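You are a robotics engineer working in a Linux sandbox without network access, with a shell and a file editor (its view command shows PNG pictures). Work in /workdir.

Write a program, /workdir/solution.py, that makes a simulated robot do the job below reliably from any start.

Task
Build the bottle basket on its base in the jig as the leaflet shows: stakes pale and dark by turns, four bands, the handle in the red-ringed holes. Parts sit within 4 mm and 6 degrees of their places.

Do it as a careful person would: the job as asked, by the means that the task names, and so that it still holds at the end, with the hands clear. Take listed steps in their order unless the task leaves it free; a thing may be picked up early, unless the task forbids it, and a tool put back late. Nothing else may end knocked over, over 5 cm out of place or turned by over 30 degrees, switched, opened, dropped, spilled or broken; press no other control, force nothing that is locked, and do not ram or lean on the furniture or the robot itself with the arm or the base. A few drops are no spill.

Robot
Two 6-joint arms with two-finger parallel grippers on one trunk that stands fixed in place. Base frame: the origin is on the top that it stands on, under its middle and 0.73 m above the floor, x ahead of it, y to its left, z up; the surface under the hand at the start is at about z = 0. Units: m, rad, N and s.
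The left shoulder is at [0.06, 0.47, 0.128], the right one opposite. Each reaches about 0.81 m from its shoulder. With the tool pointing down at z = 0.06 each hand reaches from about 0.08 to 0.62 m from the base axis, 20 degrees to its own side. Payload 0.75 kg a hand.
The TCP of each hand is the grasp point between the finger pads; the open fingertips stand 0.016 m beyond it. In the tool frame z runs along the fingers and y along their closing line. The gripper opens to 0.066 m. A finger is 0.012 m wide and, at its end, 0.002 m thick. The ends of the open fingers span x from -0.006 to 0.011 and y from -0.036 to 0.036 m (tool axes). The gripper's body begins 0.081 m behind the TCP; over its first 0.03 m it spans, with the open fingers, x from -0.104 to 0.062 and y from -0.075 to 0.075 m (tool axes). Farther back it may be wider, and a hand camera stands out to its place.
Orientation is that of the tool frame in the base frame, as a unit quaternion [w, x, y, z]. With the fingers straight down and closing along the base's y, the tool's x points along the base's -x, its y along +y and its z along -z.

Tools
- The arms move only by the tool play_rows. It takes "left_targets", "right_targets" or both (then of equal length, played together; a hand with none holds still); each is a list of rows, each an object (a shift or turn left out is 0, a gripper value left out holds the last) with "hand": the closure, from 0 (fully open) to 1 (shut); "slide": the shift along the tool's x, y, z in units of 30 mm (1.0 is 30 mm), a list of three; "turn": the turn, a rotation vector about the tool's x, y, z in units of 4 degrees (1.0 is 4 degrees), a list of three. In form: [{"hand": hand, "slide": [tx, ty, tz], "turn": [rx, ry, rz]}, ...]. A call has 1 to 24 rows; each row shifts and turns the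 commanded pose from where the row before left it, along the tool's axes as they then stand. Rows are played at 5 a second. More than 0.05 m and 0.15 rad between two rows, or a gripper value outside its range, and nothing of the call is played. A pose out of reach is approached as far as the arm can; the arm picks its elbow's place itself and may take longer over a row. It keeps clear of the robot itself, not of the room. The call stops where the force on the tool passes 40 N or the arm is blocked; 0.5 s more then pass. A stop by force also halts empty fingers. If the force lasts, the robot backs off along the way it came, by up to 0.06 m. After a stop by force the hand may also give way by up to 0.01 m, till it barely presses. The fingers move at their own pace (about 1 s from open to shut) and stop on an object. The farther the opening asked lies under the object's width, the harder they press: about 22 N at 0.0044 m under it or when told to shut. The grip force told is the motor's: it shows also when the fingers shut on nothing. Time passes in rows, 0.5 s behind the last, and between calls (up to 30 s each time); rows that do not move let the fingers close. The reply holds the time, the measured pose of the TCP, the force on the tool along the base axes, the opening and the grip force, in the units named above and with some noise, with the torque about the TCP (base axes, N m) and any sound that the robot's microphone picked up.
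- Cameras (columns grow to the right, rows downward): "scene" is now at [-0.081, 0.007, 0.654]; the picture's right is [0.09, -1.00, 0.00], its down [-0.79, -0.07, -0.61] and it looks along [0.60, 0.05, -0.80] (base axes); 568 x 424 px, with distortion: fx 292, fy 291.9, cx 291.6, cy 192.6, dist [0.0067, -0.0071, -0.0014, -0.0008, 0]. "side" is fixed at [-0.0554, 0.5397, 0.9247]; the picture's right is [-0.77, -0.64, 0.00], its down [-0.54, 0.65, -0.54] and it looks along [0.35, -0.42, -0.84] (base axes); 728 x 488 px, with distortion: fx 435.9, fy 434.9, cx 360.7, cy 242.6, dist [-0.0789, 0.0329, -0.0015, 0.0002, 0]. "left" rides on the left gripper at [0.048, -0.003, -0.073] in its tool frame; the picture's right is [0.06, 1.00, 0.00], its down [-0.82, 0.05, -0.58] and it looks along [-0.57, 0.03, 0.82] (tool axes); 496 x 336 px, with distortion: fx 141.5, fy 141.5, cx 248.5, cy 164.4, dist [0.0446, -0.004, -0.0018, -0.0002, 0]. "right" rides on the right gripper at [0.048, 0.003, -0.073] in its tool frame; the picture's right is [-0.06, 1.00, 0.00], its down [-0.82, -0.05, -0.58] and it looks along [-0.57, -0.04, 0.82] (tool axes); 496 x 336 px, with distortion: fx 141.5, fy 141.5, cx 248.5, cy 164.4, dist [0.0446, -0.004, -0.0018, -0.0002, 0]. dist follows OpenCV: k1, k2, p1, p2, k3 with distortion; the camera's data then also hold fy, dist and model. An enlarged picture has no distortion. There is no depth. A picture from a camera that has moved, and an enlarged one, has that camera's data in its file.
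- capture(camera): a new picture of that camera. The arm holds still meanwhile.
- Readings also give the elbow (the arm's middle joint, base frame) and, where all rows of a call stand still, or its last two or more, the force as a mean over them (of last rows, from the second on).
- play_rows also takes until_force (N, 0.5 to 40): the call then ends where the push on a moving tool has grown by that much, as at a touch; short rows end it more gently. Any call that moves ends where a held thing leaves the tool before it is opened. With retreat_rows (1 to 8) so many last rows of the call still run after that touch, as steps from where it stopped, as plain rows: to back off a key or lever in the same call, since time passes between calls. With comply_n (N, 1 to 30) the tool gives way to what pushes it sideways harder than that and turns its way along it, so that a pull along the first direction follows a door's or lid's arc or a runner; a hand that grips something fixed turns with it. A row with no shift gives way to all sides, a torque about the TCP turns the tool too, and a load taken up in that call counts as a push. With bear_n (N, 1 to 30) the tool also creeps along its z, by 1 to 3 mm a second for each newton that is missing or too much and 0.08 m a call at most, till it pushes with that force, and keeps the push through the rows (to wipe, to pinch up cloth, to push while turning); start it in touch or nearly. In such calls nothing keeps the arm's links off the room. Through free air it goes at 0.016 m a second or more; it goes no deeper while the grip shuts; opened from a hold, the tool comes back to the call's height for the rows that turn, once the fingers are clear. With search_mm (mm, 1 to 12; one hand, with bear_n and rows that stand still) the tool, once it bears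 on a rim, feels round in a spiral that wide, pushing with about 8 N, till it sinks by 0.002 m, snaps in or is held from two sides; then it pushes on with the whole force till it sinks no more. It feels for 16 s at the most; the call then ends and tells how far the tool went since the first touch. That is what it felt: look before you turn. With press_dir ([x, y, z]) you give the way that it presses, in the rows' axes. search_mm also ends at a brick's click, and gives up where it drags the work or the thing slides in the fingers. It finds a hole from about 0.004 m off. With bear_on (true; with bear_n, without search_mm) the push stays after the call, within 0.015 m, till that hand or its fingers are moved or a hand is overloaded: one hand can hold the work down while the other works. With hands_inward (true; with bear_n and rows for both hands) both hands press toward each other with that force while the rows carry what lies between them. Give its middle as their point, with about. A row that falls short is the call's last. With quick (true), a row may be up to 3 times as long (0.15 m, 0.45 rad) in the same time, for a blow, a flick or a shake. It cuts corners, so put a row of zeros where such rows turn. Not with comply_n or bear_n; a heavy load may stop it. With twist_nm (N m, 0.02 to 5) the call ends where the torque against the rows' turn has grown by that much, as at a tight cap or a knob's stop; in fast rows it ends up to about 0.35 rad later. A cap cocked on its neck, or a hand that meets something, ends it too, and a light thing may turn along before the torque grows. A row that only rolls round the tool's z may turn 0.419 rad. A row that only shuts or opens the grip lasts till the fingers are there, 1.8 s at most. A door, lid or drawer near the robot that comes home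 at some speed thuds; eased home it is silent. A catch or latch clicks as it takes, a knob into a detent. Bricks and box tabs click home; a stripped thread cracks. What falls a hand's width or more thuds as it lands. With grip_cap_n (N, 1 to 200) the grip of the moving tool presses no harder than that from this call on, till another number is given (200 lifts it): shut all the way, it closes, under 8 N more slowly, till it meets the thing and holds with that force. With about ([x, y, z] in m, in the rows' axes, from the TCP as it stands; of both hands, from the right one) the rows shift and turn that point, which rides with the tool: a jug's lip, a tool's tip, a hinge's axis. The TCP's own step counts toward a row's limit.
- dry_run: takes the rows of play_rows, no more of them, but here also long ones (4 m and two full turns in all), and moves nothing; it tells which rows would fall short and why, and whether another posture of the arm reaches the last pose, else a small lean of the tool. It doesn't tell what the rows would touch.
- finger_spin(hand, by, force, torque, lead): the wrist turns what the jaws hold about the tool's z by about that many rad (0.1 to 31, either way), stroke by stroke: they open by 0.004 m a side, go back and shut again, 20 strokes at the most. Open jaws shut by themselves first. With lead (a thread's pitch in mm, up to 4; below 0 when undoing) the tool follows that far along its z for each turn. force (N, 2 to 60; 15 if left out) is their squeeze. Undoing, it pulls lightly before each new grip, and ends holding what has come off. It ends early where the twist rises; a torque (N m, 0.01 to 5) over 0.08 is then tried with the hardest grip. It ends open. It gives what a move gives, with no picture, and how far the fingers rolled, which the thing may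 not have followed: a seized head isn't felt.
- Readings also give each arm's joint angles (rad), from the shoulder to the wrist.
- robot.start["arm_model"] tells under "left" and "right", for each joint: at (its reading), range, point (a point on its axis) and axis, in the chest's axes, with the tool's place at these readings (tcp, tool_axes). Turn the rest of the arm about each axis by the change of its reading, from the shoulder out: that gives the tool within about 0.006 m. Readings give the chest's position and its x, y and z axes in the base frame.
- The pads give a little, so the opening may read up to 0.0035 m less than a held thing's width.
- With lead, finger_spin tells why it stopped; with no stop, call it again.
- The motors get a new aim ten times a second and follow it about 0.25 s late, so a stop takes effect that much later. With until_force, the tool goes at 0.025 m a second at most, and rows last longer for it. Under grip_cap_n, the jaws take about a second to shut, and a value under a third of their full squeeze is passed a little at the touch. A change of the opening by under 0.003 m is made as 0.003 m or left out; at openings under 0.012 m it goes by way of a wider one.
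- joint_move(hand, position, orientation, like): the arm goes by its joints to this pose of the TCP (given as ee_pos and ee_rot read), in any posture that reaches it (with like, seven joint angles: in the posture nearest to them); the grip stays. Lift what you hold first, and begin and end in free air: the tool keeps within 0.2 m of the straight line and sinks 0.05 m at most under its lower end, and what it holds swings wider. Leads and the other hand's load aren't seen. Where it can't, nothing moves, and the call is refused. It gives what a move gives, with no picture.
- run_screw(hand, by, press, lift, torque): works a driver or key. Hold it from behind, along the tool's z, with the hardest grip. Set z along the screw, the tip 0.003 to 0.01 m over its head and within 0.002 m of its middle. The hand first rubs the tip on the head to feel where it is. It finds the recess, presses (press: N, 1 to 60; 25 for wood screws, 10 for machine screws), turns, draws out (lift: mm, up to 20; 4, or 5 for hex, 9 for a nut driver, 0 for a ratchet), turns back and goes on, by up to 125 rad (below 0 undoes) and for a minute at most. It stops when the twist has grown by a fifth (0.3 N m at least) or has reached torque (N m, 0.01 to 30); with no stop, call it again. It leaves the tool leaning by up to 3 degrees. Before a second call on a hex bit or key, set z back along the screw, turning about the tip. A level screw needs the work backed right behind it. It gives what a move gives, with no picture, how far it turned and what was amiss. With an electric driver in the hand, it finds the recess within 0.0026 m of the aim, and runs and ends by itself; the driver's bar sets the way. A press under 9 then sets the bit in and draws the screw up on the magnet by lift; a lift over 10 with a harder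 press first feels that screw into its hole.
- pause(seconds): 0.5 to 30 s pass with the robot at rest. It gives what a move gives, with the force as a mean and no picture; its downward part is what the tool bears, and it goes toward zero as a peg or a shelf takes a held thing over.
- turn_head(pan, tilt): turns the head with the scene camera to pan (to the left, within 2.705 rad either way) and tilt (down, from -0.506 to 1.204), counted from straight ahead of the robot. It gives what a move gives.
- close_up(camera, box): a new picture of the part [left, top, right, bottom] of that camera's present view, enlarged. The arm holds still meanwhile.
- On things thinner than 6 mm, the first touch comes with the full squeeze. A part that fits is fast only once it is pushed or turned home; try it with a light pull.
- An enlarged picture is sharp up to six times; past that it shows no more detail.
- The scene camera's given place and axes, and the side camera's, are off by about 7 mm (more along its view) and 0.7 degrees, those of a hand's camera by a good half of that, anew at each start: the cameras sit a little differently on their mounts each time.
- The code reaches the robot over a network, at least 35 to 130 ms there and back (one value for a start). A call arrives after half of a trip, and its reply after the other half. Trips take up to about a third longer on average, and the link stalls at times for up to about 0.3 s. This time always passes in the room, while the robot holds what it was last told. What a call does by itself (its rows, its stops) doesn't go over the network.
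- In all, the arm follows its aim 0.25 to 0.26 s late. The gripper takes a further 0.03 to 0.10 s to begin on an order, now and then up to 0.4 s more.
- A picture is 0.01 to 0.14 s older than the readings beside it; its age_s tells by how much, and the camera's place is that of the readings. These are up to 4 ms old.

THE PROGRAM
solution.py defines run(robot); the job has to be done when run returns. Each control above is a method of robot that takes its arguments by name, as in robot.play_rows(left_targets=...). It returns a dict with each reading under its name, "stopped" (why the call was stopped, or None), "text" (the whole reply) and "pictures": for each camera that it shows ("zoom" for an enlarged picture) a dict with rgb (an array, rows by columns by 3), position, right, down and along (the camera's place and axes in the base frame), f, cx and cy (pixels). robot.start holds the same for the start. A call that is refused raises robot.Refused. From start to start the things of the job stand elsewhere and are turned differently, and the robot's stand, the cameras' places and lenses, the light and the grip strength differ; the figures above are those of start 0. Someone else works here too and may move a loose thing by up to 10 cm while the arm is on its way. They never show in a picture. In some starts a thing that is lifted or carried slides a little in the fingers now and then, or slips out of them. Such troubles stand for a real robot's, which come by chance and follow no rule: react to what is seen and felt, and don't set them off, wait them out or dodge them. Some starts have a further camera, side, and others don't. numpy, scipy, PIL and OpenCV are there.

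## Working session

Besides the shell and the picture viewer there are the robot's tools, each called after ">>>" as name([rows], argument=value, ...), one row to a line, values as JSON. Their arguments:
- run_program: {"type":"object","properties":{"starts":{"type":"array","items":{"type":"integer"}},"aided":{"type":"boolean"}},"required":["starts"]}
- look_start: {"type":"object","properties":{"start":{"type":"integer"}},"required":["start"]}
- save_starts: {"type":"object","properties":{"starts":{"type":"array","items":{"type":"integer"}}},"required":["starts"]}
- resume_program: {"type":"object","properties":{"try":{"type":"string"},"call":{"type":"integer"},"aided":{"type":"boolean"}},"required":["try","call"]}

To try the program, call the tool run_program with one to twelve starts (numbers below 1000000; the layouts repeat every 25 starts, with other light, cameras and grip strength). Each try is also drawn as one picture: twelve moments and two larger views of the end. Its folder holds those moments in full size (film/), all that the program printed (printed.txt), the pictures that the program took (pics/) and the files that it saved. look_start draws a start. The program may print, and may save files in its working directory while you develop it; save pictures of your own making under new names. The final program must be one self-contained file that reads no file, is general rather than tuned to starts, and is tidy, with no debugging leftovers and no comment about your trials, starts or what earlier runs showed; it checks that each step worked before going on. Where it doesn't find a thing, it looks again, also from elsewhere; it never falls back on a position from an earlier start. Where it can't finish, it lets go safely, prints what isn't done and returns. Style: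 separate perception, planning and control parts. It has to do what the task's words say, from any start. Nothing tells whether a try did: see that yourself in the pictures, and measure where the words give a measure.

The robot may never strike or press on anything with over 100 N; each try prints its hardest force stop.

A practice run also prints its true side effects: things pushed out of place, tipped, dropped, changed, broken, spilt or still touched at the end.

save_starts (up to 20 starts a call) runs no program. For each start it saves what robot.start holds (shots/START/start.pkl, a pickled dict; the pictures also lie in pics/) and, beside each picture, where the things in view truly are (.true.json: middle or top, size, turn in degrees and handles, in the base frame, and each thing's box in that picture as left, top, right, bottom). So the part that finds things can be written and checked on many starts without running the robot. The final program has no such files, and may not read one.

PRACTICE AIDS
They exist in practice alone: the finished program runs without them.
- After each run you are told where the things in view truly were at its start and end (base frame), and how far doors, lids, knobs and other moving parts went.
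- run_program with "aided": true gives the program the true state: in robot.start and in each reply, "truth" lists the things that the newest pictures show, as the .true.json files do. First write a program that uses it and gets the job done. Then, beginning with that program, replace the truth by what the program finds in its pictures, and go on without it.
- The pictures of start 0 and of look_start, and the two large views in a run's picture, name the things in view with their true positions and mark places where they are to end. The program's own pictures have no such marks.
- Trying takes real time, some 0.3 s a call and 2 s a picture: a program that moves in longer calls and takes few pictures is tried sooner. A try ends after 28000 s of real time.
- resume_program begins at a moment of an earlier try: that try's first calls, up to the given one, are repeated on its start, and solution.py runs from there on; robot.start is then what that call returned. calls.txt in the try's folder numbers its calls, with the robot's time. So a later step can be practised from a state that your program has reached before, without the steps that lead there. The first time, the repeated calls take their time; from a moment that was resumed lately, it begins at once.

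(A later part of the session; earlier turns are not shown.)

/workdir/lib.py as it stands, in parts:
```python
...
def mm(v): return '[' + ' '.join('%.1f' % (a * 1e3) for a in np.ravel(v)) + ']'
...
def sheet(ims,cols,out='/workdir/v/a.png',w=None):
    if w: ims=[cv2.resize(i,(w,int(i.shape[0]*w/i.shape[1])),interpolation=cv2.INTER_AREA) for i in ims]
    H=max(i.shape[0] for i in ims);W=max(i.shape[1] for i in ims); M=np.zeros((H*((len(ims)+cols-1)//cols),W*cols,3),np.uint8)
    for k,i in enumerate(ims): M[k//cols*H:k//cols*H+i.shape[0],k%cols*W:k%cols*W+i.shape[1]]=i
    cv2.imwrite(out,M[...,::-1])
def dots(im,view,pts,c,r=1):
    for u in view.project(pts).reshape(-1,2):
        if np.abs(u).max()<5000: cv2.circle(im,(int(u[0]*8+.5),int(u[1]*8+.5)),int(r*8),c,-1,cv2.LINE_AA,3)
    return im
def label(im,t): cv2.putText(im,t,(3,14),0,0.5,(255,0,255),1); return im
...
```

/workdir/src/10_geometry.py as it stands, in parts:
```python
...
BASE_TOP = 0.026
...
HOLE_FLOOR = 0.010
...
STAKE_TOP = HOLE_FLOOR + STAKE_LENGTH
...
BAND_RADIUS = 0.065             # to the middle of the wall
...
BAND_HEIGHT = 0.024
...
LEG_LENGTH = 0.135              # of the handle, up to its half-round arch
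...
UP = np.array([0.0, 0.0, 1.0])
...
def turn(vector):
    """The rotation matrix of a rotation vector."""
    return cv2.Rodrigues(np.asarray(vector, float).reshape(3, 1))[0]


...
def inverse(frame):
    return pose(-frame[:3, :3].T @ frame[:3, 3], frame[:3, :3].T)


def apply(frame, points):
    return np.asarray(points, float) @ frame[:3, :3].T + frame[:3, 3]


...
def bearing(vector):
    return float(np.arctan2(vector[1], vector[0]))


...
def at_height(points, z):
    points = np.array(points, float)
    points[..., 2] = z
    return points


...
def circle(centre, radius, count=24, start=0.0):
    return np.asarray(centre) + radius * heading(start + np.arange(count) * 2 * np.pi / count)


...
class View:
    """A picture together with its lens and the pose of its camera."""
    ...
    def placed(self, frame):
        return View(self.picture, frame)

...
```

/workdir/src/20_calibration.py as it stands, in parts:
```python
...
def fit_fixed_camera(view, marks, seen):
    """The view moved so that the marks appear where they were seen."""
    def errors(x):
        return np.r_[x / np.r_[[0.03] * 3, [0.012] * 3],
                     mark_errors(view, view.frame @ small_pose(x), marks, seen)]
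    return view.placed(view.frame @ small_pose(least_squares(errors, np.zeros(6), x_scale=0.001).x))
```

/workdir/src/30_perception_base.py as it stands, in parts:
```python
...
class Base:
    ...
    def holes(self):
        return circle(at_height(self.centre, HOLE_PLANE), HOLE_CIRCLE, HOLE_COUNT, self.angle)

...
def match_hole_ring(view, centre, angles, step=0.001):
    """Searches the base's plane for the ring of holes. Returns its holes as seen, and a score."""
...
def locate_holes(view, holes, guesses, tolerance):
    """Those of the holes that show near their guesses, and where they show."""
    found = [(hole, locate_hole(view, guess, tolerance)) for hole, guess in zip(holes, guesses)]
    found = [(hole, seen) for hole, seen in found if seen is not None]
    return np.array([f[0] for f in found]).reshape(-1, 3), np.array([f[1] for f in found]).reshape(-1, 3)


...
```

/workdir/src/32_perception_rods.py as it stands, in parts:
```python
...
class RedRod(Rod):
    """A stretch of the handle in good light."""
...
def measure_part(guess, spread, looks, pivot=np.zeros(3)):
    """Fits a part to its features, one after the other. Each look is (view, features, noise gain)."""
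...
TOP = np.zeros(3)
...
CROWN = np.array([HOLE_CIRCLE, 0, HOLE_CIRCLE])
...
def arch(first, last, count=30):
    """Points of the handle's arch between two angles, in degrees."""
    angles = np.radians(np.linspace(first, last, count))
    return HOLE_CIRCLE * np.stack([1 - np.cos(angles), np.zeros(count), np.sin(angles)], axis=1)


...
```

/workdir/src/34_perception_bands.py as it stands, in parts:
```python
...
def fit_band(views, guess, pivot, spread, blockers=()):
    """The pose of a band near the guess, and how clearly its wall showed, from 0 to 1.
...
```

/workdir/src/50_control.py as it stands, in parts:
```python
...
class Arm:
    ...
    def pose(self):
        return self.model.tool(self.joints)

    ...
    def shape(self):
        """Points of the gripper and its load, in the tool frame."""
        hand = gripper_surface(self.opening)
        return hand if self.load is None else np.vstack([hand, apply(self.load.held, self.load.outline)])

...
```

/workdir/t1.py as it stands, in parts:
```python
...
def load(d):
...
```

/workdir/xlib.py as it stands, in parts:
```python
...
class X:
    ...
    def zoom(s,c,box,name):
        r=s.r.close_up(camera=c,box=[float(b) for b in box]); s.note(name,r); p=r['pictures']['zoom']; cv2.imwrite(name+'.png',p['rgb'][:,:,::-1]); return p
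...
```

View /workdir/v/end_048.png

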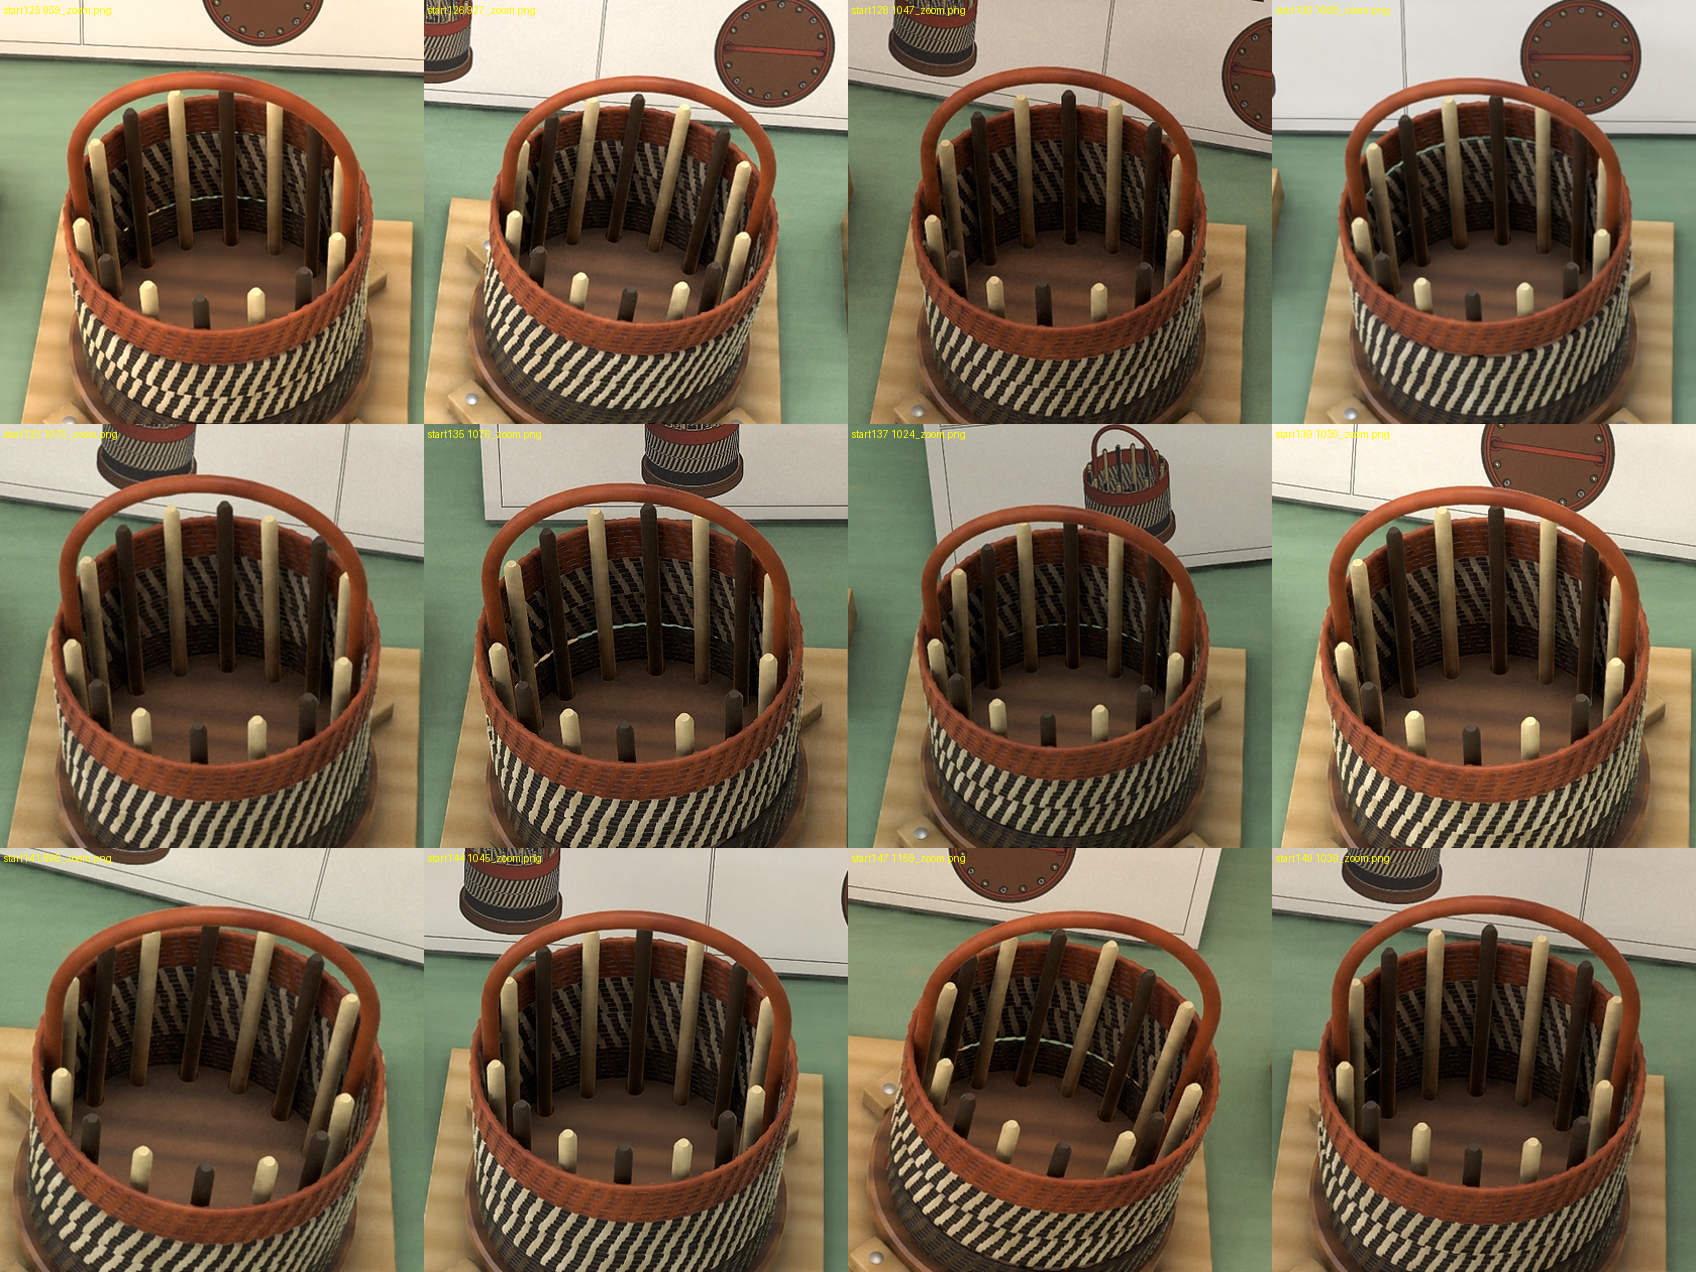

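```bash
cd /workdir && cat > q81.py <<'E'
import numpy as np, glob
R={
125:((355,60),"377,6 408,82 409,38 301,38 332,6 302,82 377,113 333,113 396,19 314,19 413,60 297,60 396,101 314,101","355,58 357,59"),
126:((355,-40),"376,-92 333,-91 409,-62 301,-62 408,-18 301,-18 377,14 333,14 396,-81 314,-79 413,-40 297,-40 396,1 314,1","354,-42 355,-41"),
128:((355,60),"378,7 409,84 409,39 302,38 333,7 301,83 377,115 333,114 396,102 315,20 314,102 299,61 413,62 396,20","354,59 355,60"),
130:((355,60),"377,7 409,82 409,38 302,39 333,7 302,83 378,114 333,114 396,19 314,20 413,60 297,61 396,101 314,102","355,59 355,61"),
133:((355,60),"377,7 409,83 407,40 301,38 333,7 301,83 377,114 333,114 396,101 314,19 314,101 297,60 413,60 396,19","355,59 355,60"),
135:((355,60),"377,6 409,82 409,38 302,37 333,6 301,82 377,113 333,114 396,19 314,19 413,60 297,60 396,101 314,101","354,59 357,61"),
137:((355,60),"378,7 409,83 409,39 302,38 333,7 301,82 376,112 332,114 394,100 314,19 314,102 297,60 413,61 396,20","354,59 356,59"),
139:((355,60),"376,7 408,82 408,38 301,38 332,7 301,82 376,114 332,114 395,19 313,19 412,60 296,60 395,101 313,102","356,61 356,61"),
141:((305,-40),"327,-94 282,-92 359,-62 251,-62 357,-18 252,-18 327,13 283,13 346,-81 264,-81 363,-40 247,-40 346,0 264,1","304,-40 304,-41"),
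144:((355,10),"377,-44 332,-41 409,-12 302,-12 409,32 302,32 378,63 334,64 396,-31 316,-30 413,10 298,10 397,51 315,52","355,10 355,10"),
147:((355,-90),"408,-66 376,-38 303,-113 303,-68 333,-143 333,-38 378,-142 409,-111 315,-49 315,-129 413,-88 297,-89 395,-48 395,-128","354,-91 357,-91"),
149:((355,10),"378,-44 333,-42 409,-12 302,-12 409,32 303,31 378,64 333,63 396,-31 314,-31 413,10 297,10 396,51 314,51","356,9 356,11")}
P=lambda s:np.array([[float(v) for v in p.split(',')] for p in s.split()])
if __name__=='__main__':
  for s,(c,st,b) in R.items():
    p=P(st)-c; k=np.round((np.arctan2(p[:,1],p[:,0])-np.pi/2)/(np.pi/8)).astype(int)%16; a=np.pi/2+k*np.pi/8
    d=np.linalg.norm(p-58*np.c_[np.cos(a),np.sin(a)],axis=1)
    ok=sorted(k[:8])==[1,3,5,7,9,11,13,15] and sorted(k[8:])==[2,4,6,10,12,14]
    calls=[l.split()[-1] for l in open(f'runs/048_start{s}/calls.txt')]
    print(s,'by turns',ok,'stake max %.1f mm (%.1f deg)'%(d.max(),np.degrees(d.max()/55)),'bands',np.linalg.norm(P(b)-c,axis=1).round(1),'crown corrections',calls[-150:].count('pause'))
E
python3 q81.py; cat lib.py | head -60; sed -n '/^class Workshop/,/^class StakeWork/p' src/60_job.py | grep -n "def look_from_head" -A22; sed -n '/^class Head/,/^class /p' src/50_control.py | head -50
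```

```text
125 by turns True stake max 0.9 mm (0.9 deg) bands [2.  2.2] crown corrections 8
126 by turns True stake max 2.6 mm (2.7 deg) bands [2.2 1. ] crown corrections 9
128 by turns True stake max 2.2 mm (2.3 deg) bands [1.4 0. ] crown corrections 4
130 by turns True stake max 1.3 mm (1.4 deg) bands [1. 1.] crown corrections 6
133 by turns True stake max 2.7 mm (2.8 deg) bands [1. 0.] crown corrections 5
135 by turns True stake max 1.0 mm (1.0 deg) bands [1.4 2.2] crown corrections 6
137 by turns True stake max 2.3 mm (2.3 deg) bands [1.4 1.4] crown corrections 9
139 by turns True stake max 1.4 mm (1.5 deg) bands [1.4 1.4] crown corrections 8
141 by turns True stake max 1.8 mm (1.9 deg) bands [1.  1.4] crown corrections 9
144 by turns True stake max 2.7 mm (2.8 deg) bands [0. 0.] crown corrections 9
147 by turns True stake max 3.2 mm (3.3 deg) bands [1.4 2.2] crown corrections 4
149 by turns True stake max 2.0 mm (2.1 deg) bands [1.4 1.4] crown corrections 5
import glob,pickle,json,time,sys,types,cv2,numpy as np
_src=''.join(open(f).read() for f in sorted(glob.glob('/workdir/src/[1-5]*.py')))
exec(compile(_src,'src','exec'))
np.set_printoptions(precision=4,suppress=True,linewidth=160)
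def mm(v): return '[' + ' '.join('%.1f' % (a * 1e3) for a in np.ravel(v)) + ']'
def shot(s): return pickle.load(open(f'/workdir/shots/{s}/start.pkl','rb'))
def sheet(ims,cols,out='/workdir/v/a.png',w=None):
    if w: ims=[cv2.resize(i,(w,int(i.shape[0]*w/i.shape[1])),interpolation=cv2.INTER_AREA) for i in ims]
    H=max(i.shape[0] for i in ims);W=max(i.shape[1] for i in ims); M=np.zeros((H*((len(ims)+cols-1)//cols),W*cols,3),np.uint8)
    for k,i in enumerate(ims): M[k//cols*H:k//cols*H+i.shape[0],k%cols*W:k%cols*W+i.shape[1]]=i
    cv2.imwrite(out,M[...,::-1])
def dots(im,view,pts,c,r=1):
    for u in view.project(pts).reshape(-1,2):
        if np.abs(u).max()<5000: cv2.circle(im,(int(u[0]*8+.5),int(u[1]*8+.5)),int(r*8),c,-1,cv2.LINE_AA,3)
    return im
def label(im,t): cv2.putText(im,t,(3,14),0,0.5,(255,0,255),1); return im
def load_run(d):
    """Returns the log, with pictures attached."""
    start,log=pickle.load(open(d+'/rec.pkl','rb'))
    files=sorted(glob.glob(d+'/pics/*.png'),key=lambda f:(int(f.split('/')[-1].split('_')[0]),f))
    slots=[(i,c) for i,(n,a,r) in enumerate(log) for c in sorted(r.get('pictures',{}))]
    for (i,c),f in zip(slots,files[len(files)-len(slots):]): log[i][2]['pictures'][c]['rgb']=cv2.imread(f)[:,:,::-1].copy(); log[i][2]['pictures'][c]['file']=f
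    return start,log
def arm_from(st,side):
    class L: readings=st['start']
    a=Arm(L,side); a.model.values,a.model.weight=st['arms'][side][:2]; return a
def hand_view(arm,log,i):
    j=i
    while 'left_ee_pos' not in log[j][2]: j-=1
    arm.link.readings=log[j][2]; arm.joints=arm.read_joints(); v=View(log[i][2]['pictures']['zoom'])
    arm.joints=arm.kinematics.solve(v.given@inverse(arm.model.camera_seat),arm.joints); return v.placed(arm.pose@arm.model.seat())
103:    def look_from_head(self, points, margin):
104-        """An enlarged picture from the direction in which the head camera was levelled."""
105-        self.head.face(self.middle)
106-        return self.head.look(points, margin)
107-
108-    def look_at_basket(self):
109-        self.clear_view()
110-        outline = self.scene.base.outline
111-        return self.look_from_head(np.vstack([outline, at_height(outline, STAKE_TOP)]), 0.012)
112-
113-    def find_base(self):
114-        for view in self.head_views():
115-            for guess in base_candidates(view):
116-                found = find_base(self.head.look(Base(guess, 0.0).outline), guess)
117-                if found:
118-                    self.scene.base, placed = found
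119-                    self.head.correction = inverse(placed.given) @ placed.frame
120-                    self.middle = self.head.target
121-                    return
122-        raise Trouble("the base was not found")
123-
124-    def find_holder(self, shade):
125-        """The feet of the rods that stand in a rack or in the handle's block."""
class Head:
    """The head camera, with the correction of its mounting error."""

    def __init__(self, link):
        self.link = link
        self.correction = np.eye(4)
        self.lens = View(link.readings["pictures"]["scene"])
        self.target = None

    def corrected(self, view):
        return view.placed(view.given @ self.correction)

    def survey(self):
        self.lens = self.link.capture("scene")
        return self.corrected(self.lens)

    def look(self, points, margin=0.0):
        return self.corrected(self.link.close_up("scene", self.corrected(self.lens).box_around(points, margin)))

    def face(self, point):
        if np.array_equal(point, self.target):
            return
        ahead = point - self.lens.eye
        tilt = np.arctan2(-ahead[2], np.linalg.norm(ahead[:2]))
        self.link.call("turn_head", pan=bearing(ahead), tilt=float(np.clip(tilt, 0.0, 1.2)))
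        self.target = point
        self.survey()
```

```bash
cd /workdir && tail -70 runs/048_start126/calls.txt | awk '{printf "%s:%s ", $1,$4}'; echo; ls runs/048_start126/pics | sort -n | head -24 | tr '\n' ' '; echo; cat runs/048_start126/pics/$(ls runs/048_start126/pics | sort -n | grep json | tail -1); grep -n "CROWN\b" src/[1-4]*.py | head -3; grep -n "^def standing_handle" -A8 src/*.py; grep -n "^def fit_band" -A30 src/34*
```

```text
804:play_rows 805:play_rows 806:play_rows 807:play_rows 808:play_rows 809:play_rows 810:close_up 811:pause 812:close_up 813:play_rows 814:play_rows 815:close_up 816:pause 817:close_up 818:play_rows 819:play_rows 820:play_rows 821:play_rows 822:play_rows 823:play_rows 824:play_rows 825:close_up 826:play_rows 827:play_rows 828:play_rows 829:play_rows 830:play_rows 831:play_rows 832:play_rows 833:play_rows 834:play_rows 835:play_rows 836:play_rows 837:play_rows 838:close_up 839:play_rows 840:play_rows 841:play_rows 842:play_rows 843:play_rows 844:play_rows 845:play_rows 846:close_up 847:play_rows 848:play_rows 849:play_rows 850:play_rows 851:play_rows 852:play_rows 853:play_rows 854:play_rows 855:play_rows 856:play_rows 857:play_rows 858:play_rows 859:close_up 860:play_rows 861:play_rows 862:play_rows 863:play_rows 864:play_rows 865:play_rows 866:play_rows 867:close_up 868:play_rows 869:play_rows 870:play_rows 871:play_rows 872:play_rows 873:close_up 
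000_left.json 000_left.png 000_right.json 000_right.png 000_scene.json 000_scene.png 000_side.json 000_side.png 005_scene.json 005_scene.png 006_scene.json 006_scene.png 007_zoom.json 007_zoom.png 008_scene.json 008_scene.png 009_scene.json 009_scene.png 010_zoom.json 010_zoom.png 011_scene.json 011_scene.png 012_zoom.json 012_zoom.png 
{"position": [-0.0828, 0.0086, 0.652], "right": [0.1113, -0.9938, 0.0], "down": [-0.8061, -0.0903, -0.5849], "along": [0.5812, 0.0651, -0.8111], "f": 1441.9, "cx": 69.2, "cy": 295.0, "age_s": 0.094}src/32_perception_rods.py:190:CROWN = np.array([HOLE_CIRCLE, 0, HOLE_CIRCLE])
src/40_planning.py:367:        tool = pose(apply(seat, CROWN) - 0.008 * axes[:, 2], axes)
src/32_perception_rods.py:205:def standing_handle(foot, other_foot):
src/32_perception_rods.py-206-    """The frame of the handle in its block."""
src/32_perception_rods.py-207-    return pose(at_height(foot, RACK_FLOOR + LEG_LENGTH), turn(bearing(other_foot - foot) * UP))
src/32_perception_rods.py-208-
src/32_perception_rods.py-209-
src/32_perception_rods.py-210-SHADES = {
src/32_perception_rods.py-211-    "dark": lambda colours: -np.log(colours.sum(-1) + 30),
src/32_perception_rods.py-212-    "pale": lambda colours: 3 * np.log(colours[..., 0] + 30) - 2 * np.log(colours[..., 2] + 30),
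src/32_perception_rods.py-213-    "handle": redness,
64:def fit_band(views, guess, pivot, spread, blockers=()):
65-    """The pose of a band near the guess, and how clearly its wall showed, from 0 to 1.
66-
67-    The spread tells how far it may be shifted and turned about the pivot, in its own frame.
68-    """
69-    offsets, random = ticks_within(0.02, 0.0002), np.random.default_rng(0)
70-    frame, total, score, spread = guess, np.zeros(6), 0.0, np.asarray(spread)
71-    for reach, blurs in ((1.3, (0.002, 0.0015, 0.001, 0.0007, 0.0004)), (0.15, (0.0005, 0.0003, 0.0002))):
72-        found = [wall_profiles(view, frame, offsets, blockers) for view in views]
73-        places, across, profiles = (np.concatenate(part) for part in zip(*found))
74-        if len(places) < 10:
75-            return guess, 0.0
76-        across = across @ frame[:3, :3]
77-        effect = np.hstack([across, np.cross(places - pivot, across)])
78-        mean, covariance = np.zeros(6), np.diag((reach * spread) ** 2)
79-        for blur in blurs:
80-            tries = random.multivariate_normal(mean, covariance, 3000)
81-            columns = np.clip(np.round((tries @ effect.T - offsets[0]) / 0.0002), 0, len(offsets) - 1)
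82-            smooth = ndimage.gaussian_filter1d(profiles, blur / 0.0002, axis=1)
83-            scores = smooth[np.arange(len(places)), columns.astype(int)].mean(1)
84-            best = np.argsort(0.001 * (((total + tries) / spread) ** 2).sum(1) - scores)[:60]
85-            mean, covariance, score = tries[best].mean(0), 2 * np.cov(tries[best].T), scores[best].mean()
86-        total += mean
87-        frame = guess @ pose(pivot) @ small_pose(total) @ pose(-pivot)
88-    return frame, float(score)
```

```bash
cd /workdir && cat > q82.py <<'E'
import sys,os
from lib import *
from q81 import R
def pic(f):
    p=json.load(open(f[:-4]+'.json')); p['rgb']=cv2.imread(f)[:,:,::-1].copy(); return View(p)
ims=[]
for s,(c,_,_) in R.items():
    fs=sorted(glob.glob(f'runs/048_start{s}/pics/*zoom.png'),key=lambda p:int(os.path.basename(p).split('_')[0]))
    base=Base(np.array([c[0]/1e3,c[1]/1e3,BASE_TOP]),np.pi/2)
    last=pic(fs[-1]); corr=None
    for f in fs[:6]:
        v=pic(f)
        if np.abs(v.given-last.given).max()>0.003: continue
        ring,score=match_hole_ring(v,base.centre,[np.pi/2])
        marks,seen=locate_holes(v,base.holes,ring,0.005)
        if len(marks)>=12: corr=inverse(v.given)@fit_fixed_camera(v,marks,seen).frame; break
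    if corr is None: print(s,'no levelling picture'); continue
    view=last.placed(last.given@corr)
    seat=pose(at_height(base.holes[0],HOLE_FLOOR+LEG_LENGTH),turn(bearing(base.holes[8]-base.holes[0])*UP))
    feats=[RedRod(arch(65,115),(0.012,0.012)),RedRod(arch(15,65),(0.005,0.003)),RedRod(arch(115,165),(0.003,0.005))]
    m=measure_part(seat,(0.001,0.008,0.001,0.05,0.003,0.003),[(view,feats,3)])
    d=apply(inverse(seat)@m.frame,CROWN)-CROWN
    top=pose(at_height(base.centre,BASE_TOP+3*BAND_HEIGHT))
    b,sc=fit_band([view],top,TOP,(0.004,0.004,0.0003,0.003,0.003,0.001))
    print(s,'crown off',mm(d),'= %.1f mm, %.1f deg'%(1e3*np.linalg.norm(d),np.degrees(np.linalg.norm(d)/0.193)),'| top band off %.1f mm'%(1e3*np.linalg.norm((b[:3,3]-top[:3,3])[:2])),'score %.2f'%sc)
    im=view.picture['rgb'].copy(); dots(im,view,apply(seat,np.vstack([arch(0,180,25)])),(0,255,255),1.5)
    dots(im,view,circle(top[:3,3]+BAND_HEIGHT*UP,BAND_RADIUS,40),(255,255,0),1.2); dots(im,view,at_height(base.holes[1:8],STAKE_TOP),(0,255,0),1.5);dots(im,view,at_height(base.holes[9:],STAKE_TOP),(0,255,0),1.5)
    h,w=im.shape[:2]; ims.append(label(np.ascontiguousarray(im[:,w//2-h//2:w//2+h//2]),str(s)))
sheet(ims,4,'/workdir/v/over_048.png')
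E
python3 q82.py
```

```text
125 crown off [0.5 -1.8 -0.2] = 1.9 mm, 0.6 deg | top band off 1.7 mm score 0.60
126 crown off [0.1 0.3 -0.0] = 0.3 mm, 0.1 deg | top band off 2.1 mm score 0.63
128 crown off [-0.3 2.9 0.0] = 2.9 mm, 0.9 deg | top band off 1.7 mm score 0.61
130 crown off [-0.2 -1.1 0.0] = 1.1 mm, 0.3 deg | top band off 2.2 mm score 0.63
133 crown off [0.3 3.9 -0.1] = 4.0 mm, 1.2 deg | top band off 1.8 mm score 0.63
135 crown off [0.3 -0.7 -0.1] = 0.8 mm, 0.2 deg | top band off 0.9 mm score 0.64
137 crown off [0.2 -3.6 -0.1] = 3.6 mm, 1.1 deg | top band off 1.2 mm score 0.63
139 crown off [0.1 -1.7 -0.1] = 1.7 mm, 0.5 deg | top band off 1.4 mm score 0.62
141 crown off [0.2 1.9 -0.1] = 2.0 mm, 0.6 deg | top band off 1.9 mm score 0.63
144 crown off [0.0 -2.7 0.0] = 2.7 mm, 0.8 deg | top band off 0.4 mm score 0.62
147 crown off [-0.1 3.5 -0.2] = 3.5 mm, 1.0 deg | top band off 1.4 mm score 0.64
149 crown off [0.5 5.0 -0.0] = 5.0 mm, 1.5 deg | top band off 2.1 mm score 0.61
```

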